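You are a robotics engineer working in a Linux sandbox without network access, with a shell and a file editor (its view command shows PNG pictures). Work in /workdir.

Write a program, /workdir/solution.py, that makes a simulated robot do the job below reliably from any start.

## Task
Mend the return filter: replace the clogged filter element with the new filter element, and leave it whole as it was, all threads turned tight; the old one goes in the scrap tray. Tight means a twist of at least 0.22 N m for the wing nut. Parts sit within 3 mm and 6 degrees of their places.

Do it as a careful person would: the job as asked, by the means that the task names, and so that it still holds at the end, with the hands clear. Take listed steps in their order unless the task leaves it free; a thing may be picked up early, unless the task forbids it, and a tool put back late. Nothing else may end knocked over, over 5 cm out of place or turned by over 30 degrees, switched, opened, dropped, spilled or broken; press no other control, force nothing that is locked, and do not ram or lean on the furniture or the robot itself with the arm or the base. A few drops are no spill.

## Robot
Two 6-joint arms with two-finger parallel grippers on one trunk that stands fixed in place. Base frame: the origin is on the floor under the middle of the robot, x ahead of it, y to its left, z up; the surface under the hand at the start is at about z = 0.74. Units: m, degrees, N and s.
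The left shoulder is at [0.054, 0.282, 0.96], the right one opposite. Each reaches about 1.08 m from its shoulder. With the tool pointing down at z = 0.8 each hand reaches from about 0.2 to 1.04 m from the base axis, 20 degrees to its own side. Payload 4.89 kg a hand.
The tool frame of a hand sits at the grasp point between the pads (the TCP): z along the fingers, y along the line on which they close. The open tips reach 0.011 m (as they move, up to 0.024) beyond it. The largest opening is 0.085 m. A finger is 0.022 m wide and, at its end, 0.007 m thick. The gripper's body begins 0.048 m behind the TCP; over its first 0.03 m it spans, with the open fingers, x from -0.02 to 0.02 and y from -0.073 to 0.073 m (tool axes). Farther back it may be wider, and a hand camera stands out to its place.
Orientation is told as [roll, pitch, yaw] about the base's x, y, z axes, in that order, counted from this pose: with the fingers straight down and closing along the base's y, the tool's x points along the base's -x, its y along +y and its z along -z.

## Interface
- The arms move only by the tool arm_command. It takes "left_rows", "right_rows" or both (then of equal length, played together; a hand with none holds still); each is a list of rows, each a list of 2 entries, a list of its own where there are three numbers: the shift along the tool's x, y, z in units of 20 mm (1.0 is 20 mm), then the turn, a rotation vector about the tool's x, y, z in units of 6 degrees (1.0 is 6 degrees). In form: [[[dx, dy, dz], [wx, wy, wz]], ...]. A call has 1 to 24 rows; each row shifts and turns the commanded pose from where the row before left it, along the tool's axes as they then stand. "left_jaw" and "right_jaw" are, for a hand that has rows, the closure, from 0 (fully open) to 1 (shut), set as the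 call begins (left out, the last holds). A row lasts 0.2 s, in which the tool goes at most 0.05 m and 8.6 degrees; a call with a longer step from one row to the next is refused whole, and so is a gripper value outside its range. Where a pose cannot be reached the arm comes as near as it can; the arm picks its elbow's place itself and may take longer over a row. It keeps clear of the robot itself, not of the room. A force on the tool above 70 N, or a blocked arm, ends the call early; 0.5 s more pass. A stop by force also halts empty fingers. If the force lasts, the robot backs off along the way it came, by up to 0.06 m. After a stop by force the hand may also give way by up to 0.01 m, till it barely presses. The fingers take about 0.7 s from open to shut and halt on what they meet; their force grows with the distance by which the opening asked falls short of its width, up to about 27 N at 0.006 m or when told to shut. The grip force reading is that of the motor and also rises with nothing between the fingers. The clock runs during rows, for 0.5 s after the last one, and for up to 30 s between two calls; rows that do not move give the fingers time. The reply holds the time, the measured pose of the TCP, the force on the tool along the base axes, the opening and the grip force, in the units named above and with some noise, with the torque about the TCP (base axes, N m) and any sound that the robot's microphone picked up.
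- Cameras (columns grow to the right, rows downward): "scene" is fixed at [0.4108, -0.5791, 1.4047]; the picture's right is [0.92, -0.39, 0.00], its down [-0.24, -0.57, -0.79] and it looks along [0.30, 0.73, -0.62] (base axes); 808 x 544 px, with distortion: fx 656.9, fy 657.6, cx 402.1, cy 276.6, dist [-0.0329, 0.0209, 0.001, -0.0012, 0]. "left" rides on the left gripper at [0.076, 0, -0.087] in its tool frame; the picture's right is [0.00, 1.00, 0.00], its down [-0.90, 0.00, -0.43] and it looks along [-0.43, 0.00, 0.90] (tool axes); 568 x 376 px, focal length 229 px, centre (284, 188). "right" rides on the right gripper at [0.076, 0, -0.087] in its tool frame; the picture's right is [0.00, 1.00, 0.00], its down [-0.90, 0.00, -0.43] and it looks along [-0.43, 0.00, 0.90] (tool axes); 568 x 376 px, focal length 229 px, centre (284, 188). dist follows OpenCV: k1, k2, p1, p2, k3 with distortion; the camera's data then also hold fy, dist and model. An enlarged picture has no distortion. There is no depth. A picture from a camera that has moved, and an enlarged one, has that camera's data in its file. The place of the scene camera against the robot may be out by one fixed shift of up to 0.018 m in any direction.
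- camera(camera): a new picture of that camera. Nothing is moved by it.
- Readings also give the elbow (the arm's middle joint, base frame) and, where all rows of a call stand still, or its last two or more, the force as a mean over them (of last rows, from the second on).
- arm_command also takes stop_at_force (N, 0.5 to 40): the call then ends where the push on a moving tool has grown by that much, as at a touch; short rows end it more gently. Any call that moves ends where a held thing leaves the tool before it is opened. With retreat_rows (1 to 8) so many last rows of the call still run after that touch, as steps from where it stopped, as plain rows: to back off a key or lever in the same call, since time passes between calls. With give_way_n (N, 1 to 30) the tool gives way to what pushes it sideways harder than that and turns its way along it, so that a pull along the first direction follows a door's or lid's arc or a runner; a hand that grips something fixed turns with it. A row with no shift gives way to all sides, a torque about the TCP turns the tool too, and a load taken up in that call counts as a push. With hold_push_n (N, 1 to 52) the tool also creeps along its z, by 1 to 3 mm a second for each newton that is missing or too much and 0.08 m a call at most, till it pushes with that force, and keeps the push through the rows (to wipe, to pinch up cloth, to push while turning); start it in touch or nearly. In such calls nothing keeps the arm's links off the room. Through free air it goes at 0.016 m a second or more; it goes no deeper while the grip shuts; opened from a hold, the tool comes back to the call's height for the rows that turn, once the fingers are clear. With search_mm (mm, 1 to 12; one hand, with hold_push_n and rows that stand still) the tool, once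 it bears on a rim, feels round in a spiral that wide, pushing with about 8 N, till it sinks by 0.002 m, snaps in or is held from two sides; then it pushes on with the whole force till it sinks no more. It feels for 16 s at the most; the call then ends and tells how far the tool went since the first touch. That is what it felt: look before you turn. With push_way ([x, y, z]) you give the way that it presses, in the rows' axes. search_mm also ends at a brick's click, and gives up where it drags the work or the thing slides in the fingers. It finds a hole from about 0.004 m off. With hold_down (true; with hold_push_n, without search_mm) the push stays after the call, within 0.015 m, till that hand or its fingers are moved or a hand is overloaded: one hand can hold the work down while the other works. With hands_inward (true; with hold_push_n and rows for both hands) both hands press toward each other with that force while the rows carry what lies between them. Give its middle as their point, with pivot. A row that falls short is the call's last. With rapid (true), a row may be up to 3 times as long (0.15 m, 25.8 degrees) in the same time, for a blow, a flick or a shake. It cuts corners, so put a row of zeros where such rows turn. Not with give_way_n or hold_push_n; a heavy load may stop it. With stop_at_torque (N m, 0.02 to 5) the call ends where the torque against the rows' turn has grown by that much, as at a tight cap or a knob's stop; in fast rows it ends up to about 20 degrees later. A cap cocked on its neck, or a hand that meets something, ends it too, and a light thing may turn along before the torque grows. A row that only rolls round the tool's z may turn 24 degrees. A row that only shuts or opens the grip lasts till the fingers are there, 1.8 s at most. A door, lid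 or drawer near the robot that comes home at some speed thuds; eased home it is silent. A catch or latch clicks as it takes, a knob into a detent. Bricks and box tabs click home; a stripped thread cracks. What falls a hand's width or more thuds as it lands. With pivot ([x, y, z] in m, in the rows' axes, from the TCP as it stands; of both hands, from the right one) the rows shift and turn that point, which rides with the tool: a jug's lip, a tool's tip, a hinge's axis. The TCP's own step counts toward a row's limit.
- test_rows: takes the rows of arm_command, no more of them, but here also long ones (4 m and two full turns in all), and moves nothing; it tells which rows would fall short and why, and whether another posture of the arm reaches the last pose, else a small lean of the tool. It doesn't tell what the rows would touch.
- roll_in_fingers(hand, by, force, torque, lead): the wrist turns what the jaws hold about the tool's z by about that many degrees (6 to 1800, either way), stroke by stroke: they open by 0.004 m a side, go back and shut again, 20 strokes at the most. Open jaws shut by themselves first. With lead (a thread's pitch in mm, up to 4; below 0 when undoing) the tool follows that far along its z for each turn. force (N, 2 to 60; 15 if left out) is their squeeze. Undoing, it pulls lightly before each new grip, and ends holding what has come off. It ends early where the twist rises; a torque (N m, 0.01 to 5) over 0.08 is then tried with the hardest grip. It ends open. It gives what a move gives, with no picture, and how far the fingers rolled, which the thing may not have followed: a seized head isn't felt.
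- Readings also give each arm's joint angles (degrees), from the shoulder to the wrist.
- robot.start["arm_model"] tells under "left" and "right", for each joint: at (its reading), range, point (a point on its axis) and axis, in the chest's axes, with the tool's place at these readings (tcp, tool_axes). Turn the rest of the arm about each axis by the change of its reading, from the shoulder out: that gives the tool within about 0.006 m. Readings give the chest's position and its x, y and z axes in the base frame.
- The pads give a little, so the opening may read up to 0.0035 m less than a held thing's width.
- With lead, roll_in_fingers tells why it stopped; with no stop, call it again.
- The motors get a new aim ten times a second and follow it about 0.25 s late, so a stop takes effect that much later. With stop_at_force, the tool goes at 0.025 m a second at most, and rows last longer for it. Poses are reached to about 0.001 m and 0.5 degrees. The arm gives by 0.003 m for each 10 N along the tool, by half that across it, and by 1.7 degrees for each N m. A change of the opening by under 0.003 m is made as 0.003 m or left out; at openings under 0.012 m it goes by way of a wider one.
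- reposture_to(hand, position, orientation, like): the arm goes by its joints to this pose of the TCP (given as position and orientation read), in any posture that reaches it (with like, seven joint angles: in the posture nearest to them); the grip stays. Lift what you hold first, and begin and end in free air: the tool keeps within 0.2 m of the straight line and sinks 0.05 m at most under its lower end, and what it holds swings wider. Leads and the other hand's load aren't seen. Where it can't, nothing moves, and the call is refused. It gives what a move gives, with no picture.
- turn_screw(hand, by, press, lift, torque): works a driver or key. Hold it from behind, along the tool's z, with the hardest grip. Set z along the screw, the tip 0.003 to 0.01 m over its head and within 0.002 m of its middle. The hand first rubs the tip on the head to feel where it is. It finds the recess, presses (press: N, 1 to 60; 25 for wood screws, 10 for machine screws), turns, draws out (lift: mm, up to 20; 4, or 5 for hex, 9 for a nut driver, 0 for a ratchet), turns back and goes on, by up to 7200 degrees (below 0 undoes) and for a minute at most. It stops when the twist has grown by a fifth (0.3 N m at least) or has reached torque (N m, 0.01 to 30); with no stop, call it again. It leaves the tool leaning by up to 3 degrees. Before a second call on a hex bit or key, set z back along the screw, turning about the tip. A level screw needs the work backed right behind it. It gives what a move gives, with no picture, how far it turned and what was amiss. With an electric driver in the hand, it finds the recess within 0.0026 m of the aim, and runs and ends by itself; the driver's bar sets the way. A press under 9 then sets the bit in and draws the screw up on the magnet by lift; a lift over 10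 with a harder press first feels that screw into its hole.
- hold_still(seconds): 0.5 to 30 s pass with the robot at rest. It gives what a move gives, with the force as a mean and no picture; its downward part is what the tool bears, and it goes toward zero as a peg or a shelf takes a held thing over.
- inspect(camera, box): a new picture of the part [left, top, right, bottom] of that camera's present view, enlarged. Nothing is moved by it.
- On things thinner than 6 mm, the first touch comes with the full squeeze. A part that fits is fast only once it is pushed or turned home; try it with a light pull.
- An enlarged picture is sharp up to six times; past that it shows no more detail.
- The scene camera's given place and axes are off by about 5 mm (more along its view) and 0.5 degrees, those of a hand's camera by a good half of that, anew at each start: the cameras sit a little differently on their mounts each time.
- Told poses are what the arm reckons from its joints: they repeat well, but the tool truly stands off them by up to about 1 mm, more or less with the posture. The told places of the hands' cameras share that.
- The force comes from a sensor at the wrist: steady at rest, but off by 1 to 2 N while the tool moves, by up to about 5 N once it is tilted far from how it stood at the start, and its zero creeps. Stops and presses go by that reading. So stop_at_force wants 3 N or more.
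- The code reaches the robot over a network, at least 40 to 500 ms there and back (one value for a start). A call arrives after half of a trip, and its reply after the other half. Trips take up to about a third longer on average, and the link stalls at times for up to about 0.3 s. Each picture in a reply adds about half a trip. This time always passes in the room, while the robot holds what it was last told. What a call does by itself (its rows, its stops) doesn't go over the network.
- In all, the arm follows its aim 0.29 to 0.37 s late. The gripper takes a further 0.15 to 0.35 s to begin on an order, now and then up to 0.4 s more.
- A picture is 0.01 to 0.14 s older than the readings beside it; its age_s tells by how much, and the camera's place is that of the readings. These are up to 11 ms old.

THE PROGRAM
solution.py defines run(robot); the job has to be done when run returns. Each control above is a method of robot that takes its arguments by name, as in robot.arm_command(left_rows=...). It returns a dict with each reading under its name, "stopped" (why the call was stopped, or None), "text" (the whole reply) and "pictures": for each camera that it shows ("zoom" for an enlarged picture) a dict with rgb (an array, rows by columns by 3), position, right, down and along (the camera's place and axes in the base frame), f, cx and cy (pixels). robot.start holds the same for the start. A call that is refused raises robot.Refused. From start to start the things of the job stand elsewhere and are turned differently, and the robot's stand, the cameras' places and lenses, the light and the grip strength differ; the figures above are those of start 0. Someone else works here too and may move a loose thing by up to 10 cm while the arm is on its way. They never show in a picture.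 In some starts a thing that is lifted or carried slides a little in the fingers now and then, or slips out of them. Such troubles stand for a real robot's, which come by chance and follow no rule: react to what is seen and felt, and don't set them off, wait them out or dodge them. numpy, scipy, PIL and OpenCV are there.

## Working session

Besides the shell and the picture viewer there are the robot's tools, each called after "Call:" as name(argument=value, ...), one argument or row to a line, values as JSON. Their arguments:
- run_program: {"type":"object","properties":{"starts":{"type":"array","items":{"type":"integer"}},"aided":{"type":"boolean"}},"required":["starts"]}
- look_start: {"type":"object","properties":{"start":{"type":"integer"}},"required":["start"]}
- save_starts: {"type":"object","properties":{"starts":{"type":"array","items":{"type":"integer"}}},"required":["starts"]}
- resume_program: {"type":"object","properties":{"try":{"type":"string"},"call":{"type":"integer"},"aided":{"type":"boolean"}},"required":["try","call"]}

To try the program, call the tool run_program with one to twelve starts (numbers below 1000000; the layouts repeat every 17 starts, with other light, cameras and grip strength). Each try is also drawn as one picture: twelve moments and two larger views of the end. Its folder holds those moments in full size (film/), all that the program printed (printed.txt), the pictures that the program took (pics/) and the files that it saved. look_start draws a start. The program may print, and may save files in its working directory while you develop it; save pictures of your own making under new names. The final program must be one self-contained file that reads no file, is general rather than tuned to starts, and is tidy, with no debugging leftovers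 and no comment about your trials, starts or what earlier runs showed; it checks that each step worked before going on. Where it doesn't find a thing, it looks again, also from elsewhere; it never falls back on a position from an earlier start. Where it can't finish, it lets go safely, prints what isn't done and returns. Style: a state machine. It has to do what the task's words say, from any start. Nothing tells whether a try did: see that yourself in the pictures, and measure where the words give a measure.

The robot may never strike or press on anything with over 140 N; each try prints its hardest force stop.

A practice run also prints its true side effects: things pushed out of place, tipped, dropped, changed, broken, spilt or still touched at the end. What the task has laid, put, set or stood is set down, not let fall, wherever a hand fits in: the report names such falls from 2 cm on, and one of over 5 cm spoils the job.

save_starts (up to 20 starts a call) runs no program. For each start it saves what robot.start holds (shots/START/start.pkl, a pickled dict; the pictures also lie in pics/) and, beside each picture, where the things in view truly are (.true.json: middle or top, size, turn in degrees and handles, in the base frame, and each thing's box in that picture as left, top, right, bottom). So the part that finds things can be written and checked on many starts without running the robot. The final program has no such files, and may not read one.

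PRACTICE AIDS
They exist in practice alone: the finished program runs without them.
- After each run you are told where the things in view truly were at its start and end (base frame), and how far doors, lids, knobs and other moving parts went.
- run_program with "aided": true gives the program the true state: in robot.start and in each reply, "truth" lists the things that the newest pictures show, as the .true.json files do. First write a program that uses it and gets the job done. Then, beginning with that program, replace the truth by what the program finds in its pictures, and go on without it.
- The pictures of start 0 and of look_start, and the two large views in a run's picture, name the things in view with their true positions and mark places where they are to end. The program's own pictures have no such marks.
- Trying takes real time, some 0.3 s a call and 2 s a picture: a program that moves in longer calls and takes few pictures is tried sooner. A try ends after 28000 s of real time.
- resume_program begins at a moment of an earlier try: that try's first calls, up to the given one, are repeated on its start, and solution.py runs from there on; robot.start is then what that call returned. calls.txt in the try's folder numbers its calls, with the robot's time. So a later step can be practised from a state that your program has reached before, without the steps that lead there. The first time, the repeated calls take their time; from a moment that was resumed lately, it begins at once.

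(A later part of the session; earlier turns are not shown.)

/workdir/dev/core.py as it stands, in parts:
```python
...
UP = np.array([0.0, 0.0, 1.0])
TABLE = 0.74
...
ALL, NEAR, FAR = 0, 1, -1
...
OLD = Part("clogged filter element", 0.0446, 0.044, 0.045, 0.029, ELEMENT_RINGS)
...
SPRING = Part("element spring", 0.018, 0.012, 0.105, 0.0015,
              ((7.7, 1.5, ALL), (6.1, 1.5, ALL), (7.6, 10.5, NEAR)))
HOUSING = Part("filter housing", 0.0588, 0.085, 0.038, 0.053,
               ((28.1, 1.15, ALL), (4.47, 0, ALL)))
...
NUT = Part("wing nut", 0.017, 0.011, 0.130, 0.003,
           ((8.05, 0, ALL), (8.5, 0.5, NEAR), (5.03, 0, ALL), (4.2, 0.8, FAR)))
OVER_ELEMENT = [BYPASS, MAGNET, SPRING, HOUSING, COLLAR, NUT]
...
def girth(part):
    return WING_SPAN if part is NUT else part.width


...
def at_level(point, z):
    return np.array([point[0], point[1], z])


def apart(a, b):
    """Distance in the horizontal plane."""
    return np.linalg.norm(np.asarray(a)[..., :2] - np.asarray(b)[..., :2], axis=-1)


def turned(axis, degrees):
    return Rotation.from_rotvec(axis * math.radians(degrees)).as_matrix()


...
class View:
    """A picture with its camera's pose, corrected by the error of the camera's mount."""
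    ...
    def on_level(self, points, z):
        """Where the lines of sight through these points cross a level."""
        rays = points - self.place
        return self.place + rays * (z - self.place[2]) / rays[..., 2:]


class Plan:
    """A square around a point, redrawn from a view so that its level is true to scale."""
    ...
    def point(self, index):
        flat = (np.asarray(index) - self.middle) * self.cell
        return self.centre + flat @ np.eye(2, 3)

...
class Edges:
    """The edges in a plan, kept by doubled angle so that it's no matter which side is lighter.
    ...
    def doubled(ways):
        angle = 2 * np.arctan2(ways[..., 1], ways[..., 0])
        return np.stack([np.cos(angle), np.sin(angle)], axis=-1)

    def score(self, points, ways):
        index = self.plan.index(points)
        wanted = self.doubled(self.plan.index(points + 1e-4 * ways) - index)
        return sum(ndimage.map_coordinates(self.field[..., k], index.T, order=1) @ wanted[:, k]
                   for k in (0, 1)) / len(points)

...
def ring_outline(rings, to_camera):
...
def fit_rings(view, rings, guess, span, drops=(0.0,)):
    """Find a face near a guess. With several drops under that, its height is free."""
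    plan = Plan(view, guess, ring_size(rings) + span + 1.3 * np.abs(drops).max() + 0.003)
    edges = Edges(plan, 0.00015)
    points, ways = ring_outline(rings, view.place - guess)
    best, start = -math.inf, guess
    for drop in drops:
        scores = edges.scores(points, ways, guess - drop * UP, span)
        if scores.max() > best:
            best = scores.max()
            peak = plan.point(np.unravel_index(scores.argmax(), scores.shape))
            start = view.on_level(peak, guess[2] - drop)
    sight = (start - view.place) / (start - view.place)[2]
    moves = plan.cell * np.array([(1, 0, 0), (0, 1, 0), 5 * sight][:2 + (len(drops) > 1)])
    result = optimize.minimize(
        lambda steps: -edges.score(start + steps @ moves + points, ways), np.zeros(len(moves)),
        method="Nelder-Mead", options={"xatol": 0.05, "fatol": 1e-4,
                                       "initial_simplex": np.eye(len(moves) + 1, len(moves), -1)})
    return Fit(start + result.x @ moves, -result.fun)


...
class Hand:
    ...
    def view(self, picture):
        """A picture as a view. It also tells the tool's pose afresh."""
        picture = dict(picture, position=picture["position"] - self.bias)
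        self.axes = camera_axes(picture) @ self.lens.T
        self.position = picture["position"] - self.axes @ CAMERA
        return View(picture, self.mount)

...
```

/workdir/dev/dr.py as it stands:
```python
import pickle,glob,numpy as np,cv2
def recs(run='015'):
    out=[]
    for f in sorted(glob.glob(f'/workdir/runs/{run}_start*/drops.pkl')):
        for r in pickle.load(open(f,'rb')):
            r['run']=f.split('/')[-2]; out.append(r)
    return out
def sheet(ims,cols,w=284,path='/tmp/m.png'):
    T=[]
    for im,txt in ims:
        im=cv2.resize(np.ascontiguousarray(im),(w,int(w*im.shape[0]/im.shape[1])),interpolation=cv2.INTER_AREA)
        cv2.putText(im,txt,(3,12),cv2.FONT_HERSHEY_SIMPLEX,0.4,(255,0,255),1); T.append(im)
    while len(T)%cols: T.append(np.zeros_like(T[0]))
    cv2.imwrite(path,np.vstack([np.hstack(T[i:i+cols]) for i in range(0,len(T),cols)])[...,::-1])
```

View /tmp/m.png

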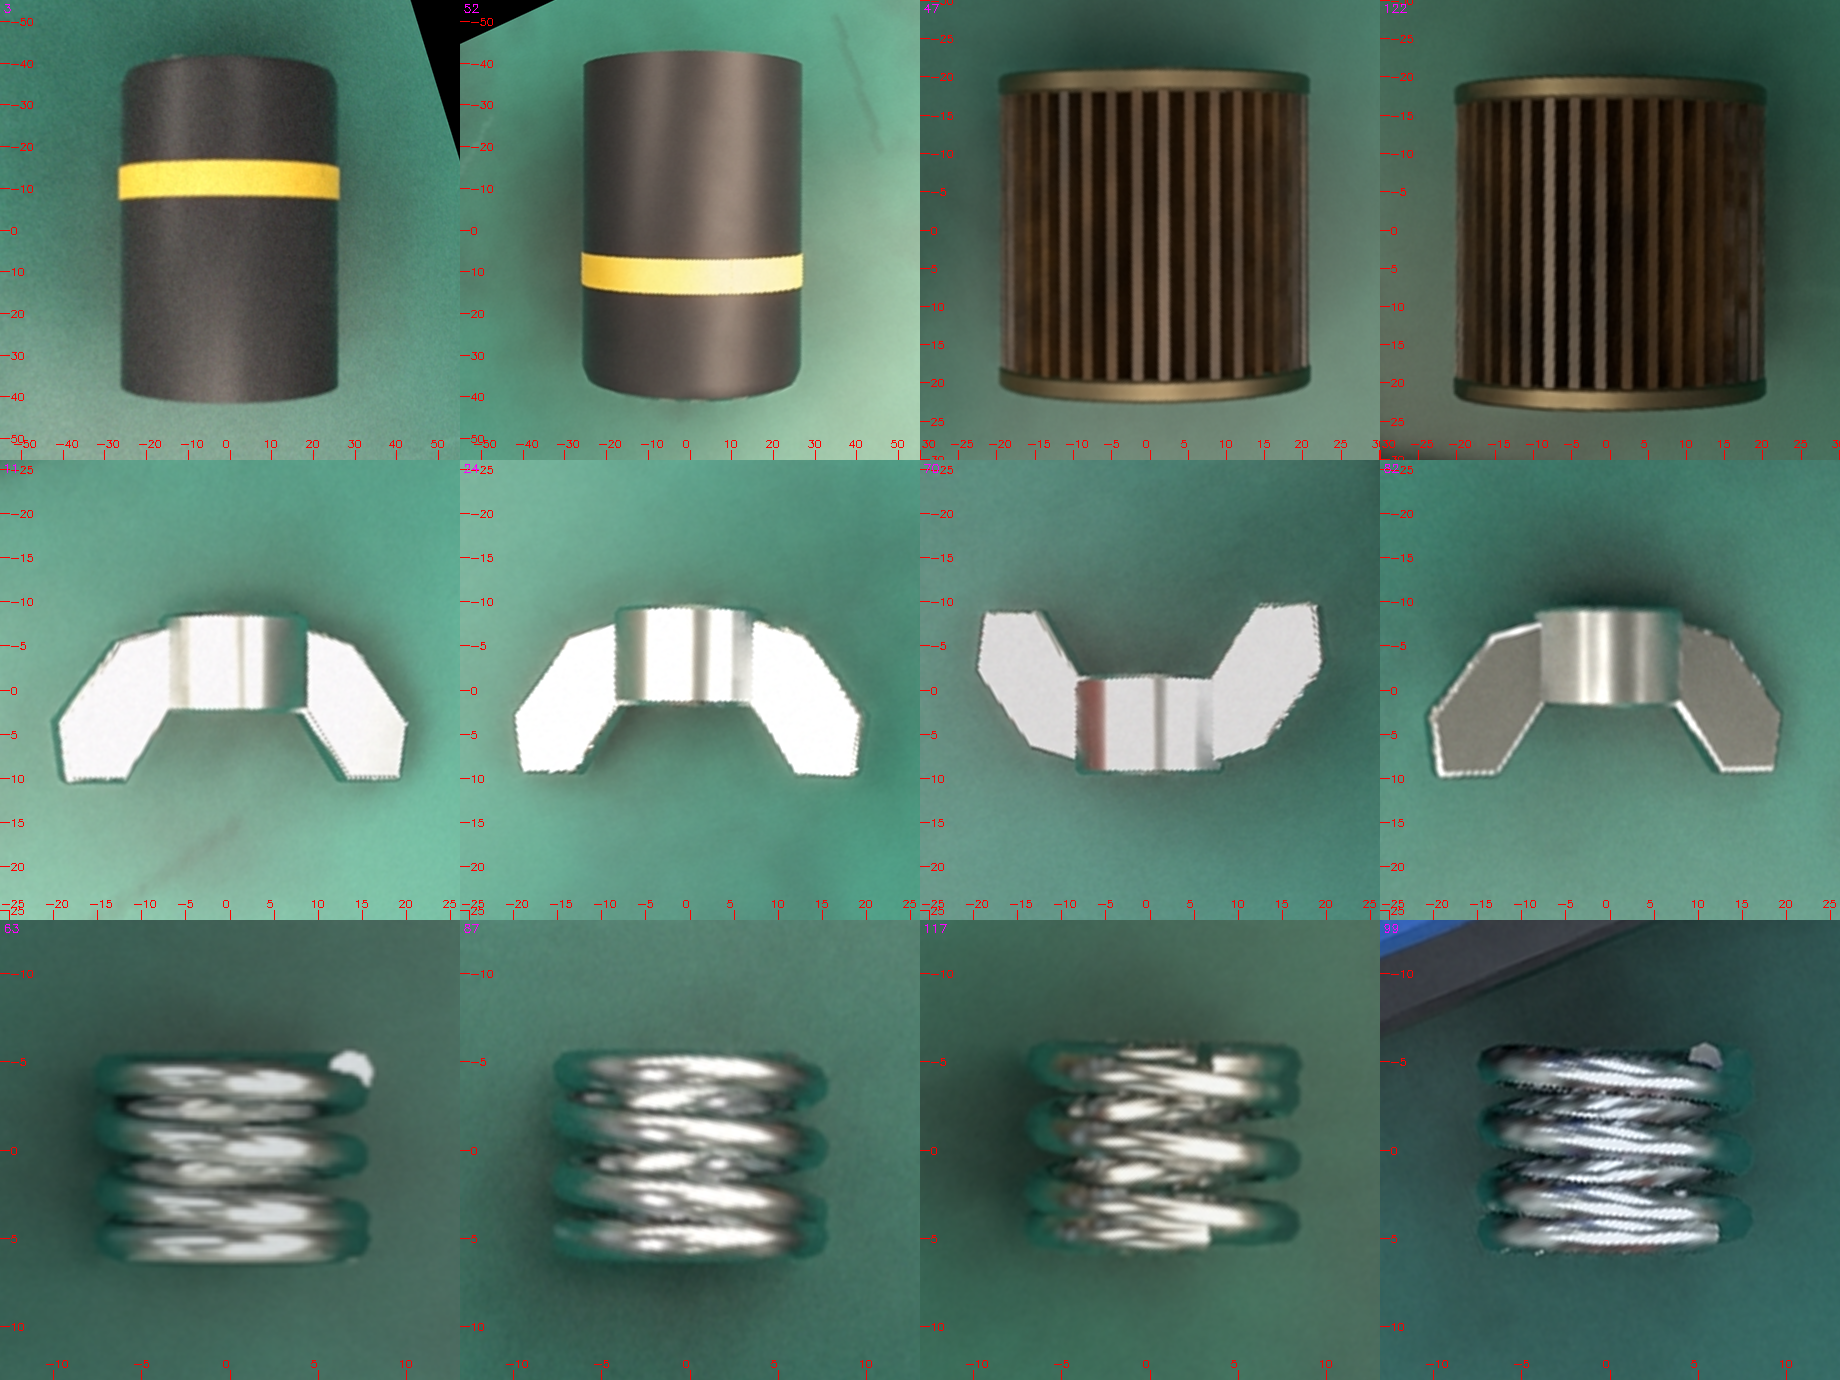

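```bash
cd /workdir; nproc; python3 - <<'E'
import sys; sys.path.insert(0,'dev')
from dr import *
import core as C
R=recs()
for i,r in enumerate(R):
    t=r['truth']
    if t and t['tilt']==180 and r['part'] in('filter housing','wing nut'):
        p=[p for p in r['pics'] if p['kind']=='close'][0]; v=C.View(p['picture'],p['mount'])
        z=.74+(.085 if 'hous' in r['part'] else .019); c=C.at_level(t['centre'],z)
        rr=29.3 if 'hous' in r['part'] else 8.05
        f=C.fit_rings(v,((rr,0,0),),c,0.003); pl=C.Plan(v,f.centre,rr/1000+.004); e=C.Edges(pl,0.0001)
        rad=np.arange(3,rr+2,.1); s=np.array([e.score(*(lambda P,W:(f.centre+P,W))(*C.ring_outline(((x,0,0),),C.UP))) for x in rad])
        print(i,r['part'],[(round(rad[k],1),round(s[k],2)) for k in range(1,len(s)-1) if s[k]>.2 and s[k]>=s[k-1] and s[k]>s[k+1]])
E
cat > dev/pose.py <<'E'
from core import *
# side: edges that show on the side: hoops as (radius, depth), flank as a line through (radius, depth)
SIDE = {
 'element': (((22.3,0.3),(22.3,3),(22.3,41),(22.3,43.7)), ((22.1,1),(22.1,43))),
 'housing': (((28.1,1),(29.5,25.5),(29.5,34),(29.4,85)), ((29.6,4),(29.6,84))),
 'spring': (((8.5,.7),(8.5,3.3),(8.5,6),(8.5,8.7),(8.5,11.3)), ((8.7,0),(8.7,12))),
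 'nut': (((8.5,0.2),(8.5,10.8)), ((8,9.5),(13.3,7.5),(20.3,-1.5),(19.3,-8),(12.7,-8),(8,0))),
}
def side_of(part):
    if part is SPRING: return SIDE['spring']
    for k,v in SIDE.items():
        if k in part.name: return v
UNDER={HOUSING:((29.2,85,ALL),(26.9,85,ALL)), NUT:((8.05,11,ALL),(5.03,11,ALL))}
def height(part): return part.face+0.008*(part is NUT)
def polyline(corners, step=0.0007):
    lines=[np.linspace(a,b,2+int(np.linalg.norm(b-a)/step)) for a,b in zip(corners,corners[1:])]
    return np.concatenate([(l[1:]+l[:-1])/2 for l in lines]), np.concatenate([np.diff(l,axis=0) for l in lines])
def side_outline(part, to_camera):
    """Upright, around the face"""
    hoops, flank = side_of(part)
    front = at_level(to_camera,0); front/=np.linalg.norm(front)
    across=np.cross(UP,front)
    fan=np.radians(np.linspace(-65,65,14))
    fan=np.outer(np.cos(fan),front)+np.outer(np.sin(fan),across)
    curves=[r*fan-d*UP for r,d in hoops]
    curves+=[np.array([s*r*across-d*UP for r,d in flank]) for s in (1,-1)]
    out=[polyline(c/1000) for c in curves]
    P,W=(np.concatenate(x) for x in zip(*out))
    return P,W/np.linalg.norm(W,axis=1,keepdims=True)
Pose=namedtuple('Pose','middle axis score')
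def scores(self, points, ways, centre, span):
    home = self.plan.index(centre)
    index=self.plan.index(centre + points)
    cells = np.rint(index - home).astype(int)
    wanted = self.doubled(self.plan.index(centre+points + 1e-4 * ways) - index)
    reach = np.abs(cells).max()
    kernel = np.zeros((2 * reach + 1, 2 * reach + 1, 2), np.float32)
    np.add.at(kernel, tuple((cells + reach).T), wanted / len(points))
    sc = sum(cv2.filter2D(self.field[..., k], -1, kernel[..., k], borderType=cv2.BORDER_CONSTANT) for k in (0, 1))
    sc[apart(self.plan.points, self.plan.point(home)) > span] = -1
    return sc
def fit_pose(view, part, guess, span, highest=TABLE, tol=(0.0006,0.0003), dbg=None, taken=()):
    h=height(part); size=math.hypot(h,girth(part))/2
    to_face=(part.face-h/2)*UP
    plan=Plan(view, at_level(guess,TABLE+h/2), span+1.6*size+0.004, max(0.0003,(span+size)/200))
    coarse=Edges(plan,tol[0])
    sight=view.place-plan.centre
    H=[]
    P,W=ring_outline(part.rings,sight)
    for z in np.arange(TABLE,highest+1e-6,0.006): H.append(('up',z+h/2,np.eye(3),P+to_face,W))
    if part in UNDER:
        P,W=ring_outline(UNDER[part],sight); H.append(('down',TABLE+h/2,turned(np.array([0,1,0]),180),P+to_face,W))
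    if side_of(part):
        for a in range(0,360 if part in UNDER else 180,6):
            T=turned(UP,a)@turned(np.array([0,1,0]),90)
            P,W=side_outline(part,T.T@(UP if part is NUT else sight)); H.append(('side',TABLE+part.width/2,T,P+to_face,W))
    best={}
    for kind,z,T,P,W in H:
        s=scores(coarse,P@T.T,W@T.T,view.on_level(plan.centre,z),span)
        if kind not in best or s.max()>best[kind][0]:
            best[kind]=(s.max(),view.on_level(plan.point(np.unravel_index(s.argmax(),s.shape)),z),T,P,W)
    res={}
    for kind,(s,m,T,P,W) in best.items():
        fine=Edges(Plan(view,m,1.3*size+0.006),tol[1])
        ray=(m-view.place)/(m-view.place)[2]
        def pose(x):
            return m+0.0005*np.array([x[0],x[1],0])+0.003*x[2]*ray, T@Rotation.from_rotvec([.05*x[3],.05*x[4],0]).as_matrix()
        def cost(x):
            c,Q=pose(x); return -fine.score(c+P@Q.T,W@Q.T)
        r=optimize.minimize(cost,np.zeros(5),method='Nelder-Mead',options=dict(xatol=.1,fatol=1e-3,initial_simplex=np.eye(6,5,-1)))
        c,Q=pose(r.x); res[kind]=(s,Pose(c,Q[:,2],-r.fun))
    return res
E
cat > /tmp/tp.py <<'E'
import sys,time; sys.path.insert(0,'/workdir/dev')
from dr import *
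from pose import *
from multiprocessing import Pool
cv2.setNumThreads(1)
R=recs(); PARTS={p.name:p for p in [OLD]+OVER_ELEMENT}
def one(i):
    r=R[i]; t=r['truth']
    if not t or t['centre'][2]<.7: return None
    p=[p for p in r['pics'] if p['kind']=='close'][0]; v=View(p['picture'],p['mount']); part=PARTS[r['part']]
    c=np.array(t['centre']); t0=time.time()
    near=apart(c,r['stud'])<.09
    res=fit_pose(v,part,v.on_level(c,TABLE+height(part)/2)+(.003,-.002,0),0.01,.87 if near else TABLE+.007)
    s=f"{i:3} {part.name[-7:]:8} tilt{t['tilt']:4} z{c[2]:.3f} {time.time()-t0:.1f}s "
    for k,(cs,po) in sorted(res.items(),key=lambda e:-e[1][1].score):
        s+=f"| {k} {cs:.2f} {po.score:.2f} "
        if po.score==max(x[1].score for x in res.values()):
            s+=f"e={np.round((po.middle-c)*1000).astype(int)} tilt={np.degrees(np.arccos(po.axis[2])):.0f} "
            if k=='side': s+=f"dh={(np.degrees(np.arctan2(po.axis[1],po.axis[0]))-t['yaw'])%180-90:.0f} "
    return part.name,t['tilt'],s
if __name__=='__main__':
    with Pool(4) as P: out=[o for o in P.map(one,range(len(R))) if o]
    for o in sorted(out): print(o[2])
E
time python3 /tmp/tp.py
```

```text
2
26 filter housing [(np.float64(4.9), np.float64(0.51)), (np.float64(5.9), np.float64(0.44)), (np.float64(19.1), np.float64(0.33)), (np.float64(25.8), np.float64(0.98)), (np.float64(27.1), np.float64(0.73)), (np.float64(29.5), np.float64(1.02))]
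49 wing nut [(np.float64(5.0), np.float64(1.01)), (np.float64(8.2), np.float64(0.96))]
62 filter housing [(np.float64(4.5), np.float64(0.57)), (np.float64(6.1), np.float64(0.4)), (np.float64(17.7), np.float64(0.41)), (np.float64(25.8), np.float64(0.9)), (np.float64(27.2), np.float64(0.65)), (np.float64(29.6), np.float64(1.02))]
97 filter housing [(np.float64(7.5), np.float64(0.22)), (np.float64(20.2), np.float64(0.22)), (np.float64(22.6), np.float64(0.29)), (np.float64(23.5), np.float64(0.27)), (np.float64(25.8), np.float64(1.02)), (np.float64(27.2), np.float64(0.86)), (np.float64(29.5), np.float64(1.03))]
  6 ss disc  tilt   0 z0.744 0.2s | up 1.06 0.89 e=[0 0 6] tilt=7 
 19 ss disc  tilt   0 z0.744 0.2s | up 1.08 0.92 e=[0 0 6] tilt=7 
 78 ss disc  tilt   0 z0.744 0.2s | up 1.06 0.91 e=[ 0 -1  5] tilt=8 
 79 ss disc  tilt   0 z0.744 0.3s | up 1.07 0.92 e=[0 0 6] tilt=8 
 90 ss disc  tilt   0 z0.744 0.2s | up 1.07 0.91 e=[1 0 6] tilt=8 
120 ss disc  tilt   0 z0.744 0.3s | up 1.04 0.90 e=[ 0 -3  5] tilt=8 
121 ss disc  tilt  11 z0.748 1.0s | up 1.01 0.84 e=[ 1 -2  5] tilt=12 
 91 ss disc  tilt  16 z0.750 0.2s | up 1.01 0.75 e=[ 0 -1  5] tilt=10 
 56 ss disc  tilt  27 z0.753 0.2s | up 0.80 0.73 e=[ 1 -1  7] tilt=17 
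108 ss disc  tilt  93 z0.759 0.3s | up 0.09 0.09 e=[ 33  26 -21] tilt=3 
  7 ss disc  tilt 180 z0.744 0.3s | up 1.05 0.91 e=[0 0 6] tilt=8 
 30 ss disc  tilt 180 z0.744 0.3s | up 1.06 0.91 e=[1 0 5] tilt=6 
 31 ss disc  tilt 180 z0.744 0.3s | up 1.06 0.91 e=[1 1 5] tilt=8 
 45 ss disc  tilt 180 z0.744 0.3s | up 1.05 0.91 e=[1 0 6] tilt=10 
 46 ss disc  tilt 180 z0.744 0.3s | up 1.06 0.91 e=[1 0 6] tilt=10 
 66 ss disc  tilt 180 z0.744 0.3s | up 1.05 0.90 e=[1 0 6] tilt=7 
 67 ss disc  tilt 180 z0.744 0.3s | up 1.07 0.91 e=[1 0 6] tilt=7 
  8 element  tilt   0 z0.762 2.0s | up 1.14 0.93 e=[ 0  1 -1] tilt=1 | side 0.23 0.17 
 21 element  tilt   0 z0.762 1.9s | up 1.23 0.98 e=[ 0  0 -1] tilt=0 | side 0.24 0.16 
 22 element  tilt   0 z0.762 1.7s | up 1.16 0.94 e=[ 1  0 -1] tilt=1 | side 0.43 0.33 
 32 element  tilt   0 z0.762 2.7s | up 1.35 1.01 e=[ 1  0 -1] tilt=0 | side 0.30 0.20 
 80 element  tilt   0 z0.762 2.6s | up 1.26 0.98 e=[ 0  1 -1] tilt=0 | side 0.26 0.18 
 81 element  tilt   0 z0.762 1.9s | up 1.26 1.00 e=[ 0  0 -1] tilt=1 | side 0.31 0.21 
109 element  tilt   0 z0.762 2.7s | up 1.14 0.94 e=[ 0  0 -1] tilt=1 | side 0.25 0.18 
 33 element  tilt  90 z0.762 2.7s | side 0.71 0.54 e=[0 0 0] tilt=95 dh=-90 | up 0.33 0.21 
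 47 element  tilt  90 z0.762 2.6s | side 0.90 0.88 e=[0 0 2] tilt=89 dh=-0 | up 0.44 0.28 
 68 element  tilt  90 z0.762 2.6s | side 0.73 0.52 e=[2 2 1] tilt=88 dh=-90 | up 0.31 0.20 
 92 element  tilt  90 z0.762 1.7s | side 0.73 0.61 e=[0 0 2] tilt=91 dh=0 | up 0.29 0.18 
110 element  tilt  90 z0.762 2.6s | side 0.62 0.47 e=[-1  1  2] tilt=90 dh=-90 | up 0.32 0.19 
122 element  tilt  90 z0.762 2.4s | side 0.69 0.66 e=[ 0 -2  2] tilt=90 dh=0 | up 0.35 0.21 
  9 element  tilt 180 z0.762 1.6s | up 1.11 0.94 e=[ 2  1 -1] tilt=6 | side 0.23 0.16 
 57 element  tilt 180 z0.762 2.5s | up 1.17 0.95 e=[ 0 -1 -1] tilt=1 | side 0.34 0.29 
 58 element  tilt 180 z0.762 2.5s | up 1.18 0.95 e=[ 0 -1 -1] tilt=1 | side 0.23 0.16 
  4  spring  tilt   0 z0.761 1.1s | up 1.29 1.21 e=[0 0 1] tilt=2 | side 0.41 0.32 
 16  spring  tilt   0 z0.746 0.8s | up 1.17 1.11 e=[ 0  0 -2] tilt=2 | side 0.23 0.15 
 27  spring  tilt   0 z0.746 0.9s | up 1.16 1.08 e=[ 0  1 -4] tilt=2 | side 0.16 0.82 
 42  spring  tilt   0 z0.746 1.3s | up 1.12 1.05 e=[ 0  0 -3] tilt=2 | side 0.23 0.18 
 74  spring  tilt   0 z0.746 0.9s | up 1.12 1.05 e=[ 0 -1 -3] tilt=1 | side 0.16 0.64 
 75  spring  tilt   0 z0.746 0.9s | up 1.12 1.04 e=[ 0  0 -4] tilt=1 | side 0.15 1.02 
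 86  spring  tilt   0 z0.746 1.0s | up 1.13 1.07 e=[ 1  0 -3] tilt=2 | side 0.16 0.55 
 98  spring  tilt   0 z0.746 0.8s | up 1.15 1.11 e=[ 0  0 -5] tilt=2 | side 0.15 0.88 
116  spring  tilt   0 z0.746 0.4s | side 0.20 1.07 e=[  1  -3 -44] tilt=10 dh=-29 | up 1.14 1.04 
 63  spring  tilt  90 z0.749 1.3s | side 0.56 0.63 e=[  0  -1 -22] tilt=87 dh=-0 | up 0.37 0.17 
 87  spring  tilt  90 z0.749 0.9s | side 0.48 0.46 e=[1 0 0] tilt=91 dh=2 | up 0.39 0.26 
 99  spring  tilt  90 z0.749 1.1s | side 0.59 0.72 e=[  1   0 -27] tilt=92 dh=1 | up 0.31 0.24 
117  spring  tilt  90 z0.749 0.4s | side 0.69 0.57 e=[ 0  0 14] tilt=88 dh=-2 | up 0.34 0.13 
 53  spring  tilt 180 z0.746 0.9s | up 1.11 1.03 e=[ 0 -1 -4] tilt=2 | side 0.23 0.51 
 54  spring  tilt 180 z0.746 0.9s | up 1.11 1.03 e=[ 1 -2 -4] tilt=2 | side 0.29 0.15 
104  spring  tilt 180 z0.746 0.9s | up 1.10 1.03 e=[ 0 -1 -3] tilt=3 | side 0.16 0.49 
105  spring  tilt 180 z0.746 1.1s | up 1.13 1.08 e=[ 1 -1 -3] tilt=3 | side 0.20 0.20 
 14 housing  tilt   0 z0.783 9.7s | up 1.37 0.95 e=[-1  0  0] tilt=1 | down 0.68 0.48 | side 0.27 0.21 
114 housing  tilt   0 z0.783 9.8s | up 1.30 0.94 e=[-1 -3  4] tilt=1 | down 0.65 0.46 | side 0.21 0.18 
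 37 housing  tilt  15 z0.841 13.6s | up 0.30 0.25 e=[ -3   2 -25] tilt=1 | side 0.21 0.19 | down 0.25 0.18 
  3 housing  tilt  90 z0.770 10.2s | side 0.73 0.73 e=[ 0  1 -2] tilt=88 dh=0 | up 0.15 0.13 | down 0.13 0.12 
 15 housing  tilt  90 z0.769 10.1s | side 0.82 0.85 e=[ 0  0 -1] tilt=88 dh=-0 | up 0.23 0.20 | down 0.17 0.12 
 41 housing  tilt  90 z0.769 9.8s | side 0.70 0.72 e=[ 0  0 -3] tilt=89 dh=0 | up 0.21 0.18 | down 0.14 0.11 
 52 housing  tilt  90 z0.770 9.7s | side 0.84 0.87 e=[ 0 -2 -2] tilt=89 dh=0 | up 0.18 0.12 | down 0.12 0.10 
 73 housing  tilt  90 z0.770 7.7s | side 0.66 0.71 e=[ 0 -1 -2] tilt=88 dh=0 | up 0.13 0.13 | down 0.10 0.09 
 85 housing  tilt  90 z0.770 9.6s | side 0.70 0.71 e=[ 1  0 -2] tilt=88 dh=0 | up 0.14 0.13 | down 0.13 0.09 
115 housing  tilt  90 z0.770 5.1s | side 0.64 0.79 e=[ 0 -2 -2] tilt=88 dh=-0 | up 0.20 0.18 | down 0.15 0.12 
103 housing  tilt 121 z0.787 6.4s | side 0.27 0.24 e=[  5   3 -21] tilt=88 dh=8 | up 0.30 0.24 | down 0.17 0.15 
 26 housing  tilt 180 z0.782 8.6s | down 0.94 0.88 e=[0 0 2] tilt=179 | up 0.83 0.68 | side 0.27 0.26 
 62 housing  tilt 180 z0.782 7.9s | down 0.91 0.86 e=[-1  1  3] tilt=179 | up 0.82 0.77 | side 0.26 0.21 
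 97 housing  tilt 180 z0.782 10.4s | down 0.94 0.95 e=[-2  0  3] tilt=179 | up 0.79 0.66 | side 0.27 0.27 
  5 et ring  tilt   0 z0.744 0.2s | up 1.27 1.03 e=[0 0 1] tilt=8 
 17 et ring  tilt   0 z0.744 0.1s | up 1.36 1.11 e=[ 0 -1  1] tilt=1 
 28 et ring  tilt   0 z0.744 0.3s | up 1.33 1.15 e=[1 0 1] tilt=9 
 29 et ring  tilt   0 z0.744 0.3s | up 1.33 1.14 e=[1 0 2] tilt=10 
 43 et ring  tilt   0 z0.744 0.2s | up 1.32 1.09 e=[1 0 0] tilt=1 
 55 et ring  tilt   0 z0.744 0.2s | up 1.19 1.04 e=[ 0 -2  0] tilt=9 
 64 et ring  tilt   0 z0.744 0.2s | up 1.31 1.05 e=[ 1 -1  2] tilt=9 
 76 et ring  tilt   0 z0.744 0.2s | up 1.31 1.13 e=[0 0 1] tilt=7 
 88 et ring  tilt   0 z0.744 0.1s | up 1.30 1.08 e=[1 0 1] tilt=9 
 89 et ring  tilt   0 z0.744 0.2s | up 1.27 1.11 e=[ 1 -1  2] tilt=10 
107 et ring  tilt   0 z0.744 0.2s | up 1.16 1.04 e=[ 1 -1  1] tilt=9 
118 et ring  tilt   0 z0.744 0.1s | up 1.34 1.08 e=[ 0 -3  1] tilt=9 
119 et ring  tilt   0 z0.782 0.4s | up 1.10 0.96 e=[ 0 -2  3] tilt=8 
 18 et ring  tilt  14 z0.755 0.6s | up 1.17 0.90 e=[ 1 -1 -4] tilt=2 
 65 et ring  tilt 165 z0.748 0.9s | up 1.14 0.95 e=[1 0 3] tilt=15 
 77 et ring  tilt 166 z0.748 0.2s | up 1.20 1.01 e=[ 0  0 -2] tilt=11 
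 44 et ring  tilt 180 z0.744 0.3s | up 1.38 1.12 e=[0 0 1] tilt=9 
106 et ring  tilt 180 z0.744 0.1s | up 1.22 1.03 e=[ 0 -1  0] tilt=2 
  2  collar  tilt   0 z0.751 0.4s | up 1.03 0.97 e=[0 0 1] tilt=10 
 12  collar  tilt   0 z0.743 0.2s | up 1.10 1.13 e=[ 0 -1  2] tilt=9 
 35  collar  tilt   0 z0.743 0.2s | up 1.07 1.08 e=[1 0 1] tilt=10 
 36  collar  tilt   0 z0.743 0.6s | up 1.04 1.05 e=[0 0 1] tilt=9 
 39  collar  tilt   0 z0.743 0.2s | up 1.04 1.01 e=[1 0 0] tilt=11 
 50  collar  tilt   0 z0.743 0.2s | up 1.01 0.98 e=[ 0 -1 -1] tilt=2 
 51  collar  tilt   0 z0.751 0.7s | up 1.01 1.00 e=[ 0 -1  3] tilt=12 
 60  collar  tilt   0 z0.743 0.2s | up 1.05 1.02 e=[0 0 0] tilt=8 
 61  collar  tilt   0 z0.866 0.6s | up 1.01 1.07 e=[1 1 2] tilt=10 
 71  collar  tilt   0 z0.743 0.1s | up 1.06 1.04 e=[0 0 1] tilt=9 
 72  collar  tilt   0 z0.743 0.2s | up 1.05 1.00 e=[1 1 1] tilt=11 
 83  collar  tilt   0 z0.743 0.1s | up 1.04 1.01 e=[1 0 1] tilt=10 
 84  collar  tilt   0 z0.743 0.4s | up 1.05 0.99 e=[ 1  0 -1] tilt=1 
 95  collar  tilt   0 z0.743 0.2s | up 1.03 1.01 e=[ 0 -1  1] tilt=9 
 96  collar  tilt   0 z0.866 0.7s | up 1.06 0.96 e=[1 0 4] tilt=12 
101  collar  tilt   0 z0.743 0.1s | up 1.01 1.00 e=[ 0 -1  1] tilt=10 
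102  collar  tilt   0 z0.743 0.3s | up 1.02 1.00 e=[ 1 -1  1] tilt=11 
112  collar  tilt   0 z0.743 0.2s | up 1.04 0.99 e=[ 0 -2  1] tilt=9 
113  collar  tilt   0 z0.743 0.2s | up 1.05 0.99 e=[ 0 -2  0] tilt=9 
 25  collar  tilt  22 z0.748 0.5s | up 0.87 1.12 e=[ 1  0 -1] tilt=22 
 40  collar  tilt 158 z0.747 0.7s | up 1.00 0.95 e=[1 0 3] tilt=23 
 13  collar  tilt 180 z0.743 0.7s | up 1.07 1.09 e=[-1  0  1] tilt=2 
  0 ing nut  tilt   0 z0.749 2.5s | down 0.82 0.77 e=[ 0  1 -7] tilt=180 | up 0.90 0.72 | side 0.20 0.13 
 10 ing nut  tilt   0 z0.749 2.1s | down 0.89 0.83 e=[-1 -1 -6] tilt=178 | up 0.95 0.80 | side 0.28 0.15 
 23 ing nut  tilt   0 z0.749 2.9s | down 0.99 0.98 e=[ 0  1 -5] tilt=172 | up 1.04 0.87 | side 0.25 0.17 
 34 ing nut  tilt   0 z0.749 3.2s | down 1.00 1.00 e=[ 1 -2 -5] tilt=169 | up 1.05 0.92 | side 0.25 0.21 
 48 ing nut  tilt   0 z0.749 3.3s | down 1.00 0.96 e=[ 0 -3 -3] tilt=168 | up 1.04 0.89 | side 0.26 0.15 
 69 ing nut  tilt   0 z0.749 3.1s | down 0.82 0.78 e=[ 0  0 -6] tilt=178 | up 0.89 0.74 | side 0.27 0.18 
 93 ing nut  tilt   0 z0.749 2.3s | down 0.88 0.83 e=[ 0 -1 -5] tilt=177 | up 0.96 0.82 | side 0.26 0.19 
 94 ing nut  tilt   0 z0.749 3.2s | down 0.92 0.86 e=[ 0 -3  0] tilt=167 | up 1.00 0.80 | side 0.51 0.34 
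100 ing nut  tilt   0 z0.749 1.5s | down 0.91 0.87 e=[ 0  0 -5] tilt=173 | up 0.94 0.79 | side 0.23 0.24 
111 ing nut  tilt   0 z0.749 3.9s | down 1.01 1.00 e=[-1 -3 -7] tilt=177 | up 1.01 0.86 | side 0.29 0.18 
  1 ing nut  tilt  90 z0.749 2.9s | side 0.87 0.72 e=[ 0  1 -9] tilt=91 dh=-1 | up 0.31 0.47 | down 0.28 0.20 
 11 ing nut  tilt  90 z0.749 3.1s | side 0.92 0.81 e=[-1  0 -6] tilt=92 dh=-0 | down 0.51 0.33 | up 0.44 0.29 
 24 ing nut  tilt  90 z0.749 2.5s | side 0.82 0.78 e=[ 0  0 -5] tilt=91 dh=1 | up 0.38 0.29 | down 0.37 0.22 
 38 ing nut  tilt  90 z0.749 4.1s | side 0.78 0.73 e=[1 0 4] tilt=94 dh=-1 | down 0.37 0.30 | up 0.35 0.27 
 70 ing nut  tilt  90 z0.749 2.8s | side 0.79 0.78 e=[ 0  0 -6] tilt=90 dh=-1 | up 0.31 0.33 | down 0.32 0.27 
 82 ing nut  tilt  90 z0.749 2.0s | side 0.97 0.79 e=[ 1  0 -5] tilt=92 dh=0 | up 0.41 0.31 | down 0.39 0.25 
 59 ing nut  tilt 114 z0.762 3.3s | side 0.36 0.30 e=[  0   4 -30] tilt=92 dh=15 | up 0.25 0.23 | down 0.25 0.21 
 49 ing nut  tilt 180 z0.749 3.0s | down 1.13 1.01 e=[-1 -2  3] tilt=179 | up 1.07 0.90 | side 0.27 0.24 
real	1m8.613s
user	2m7.636s
sys	0m1.415s
```

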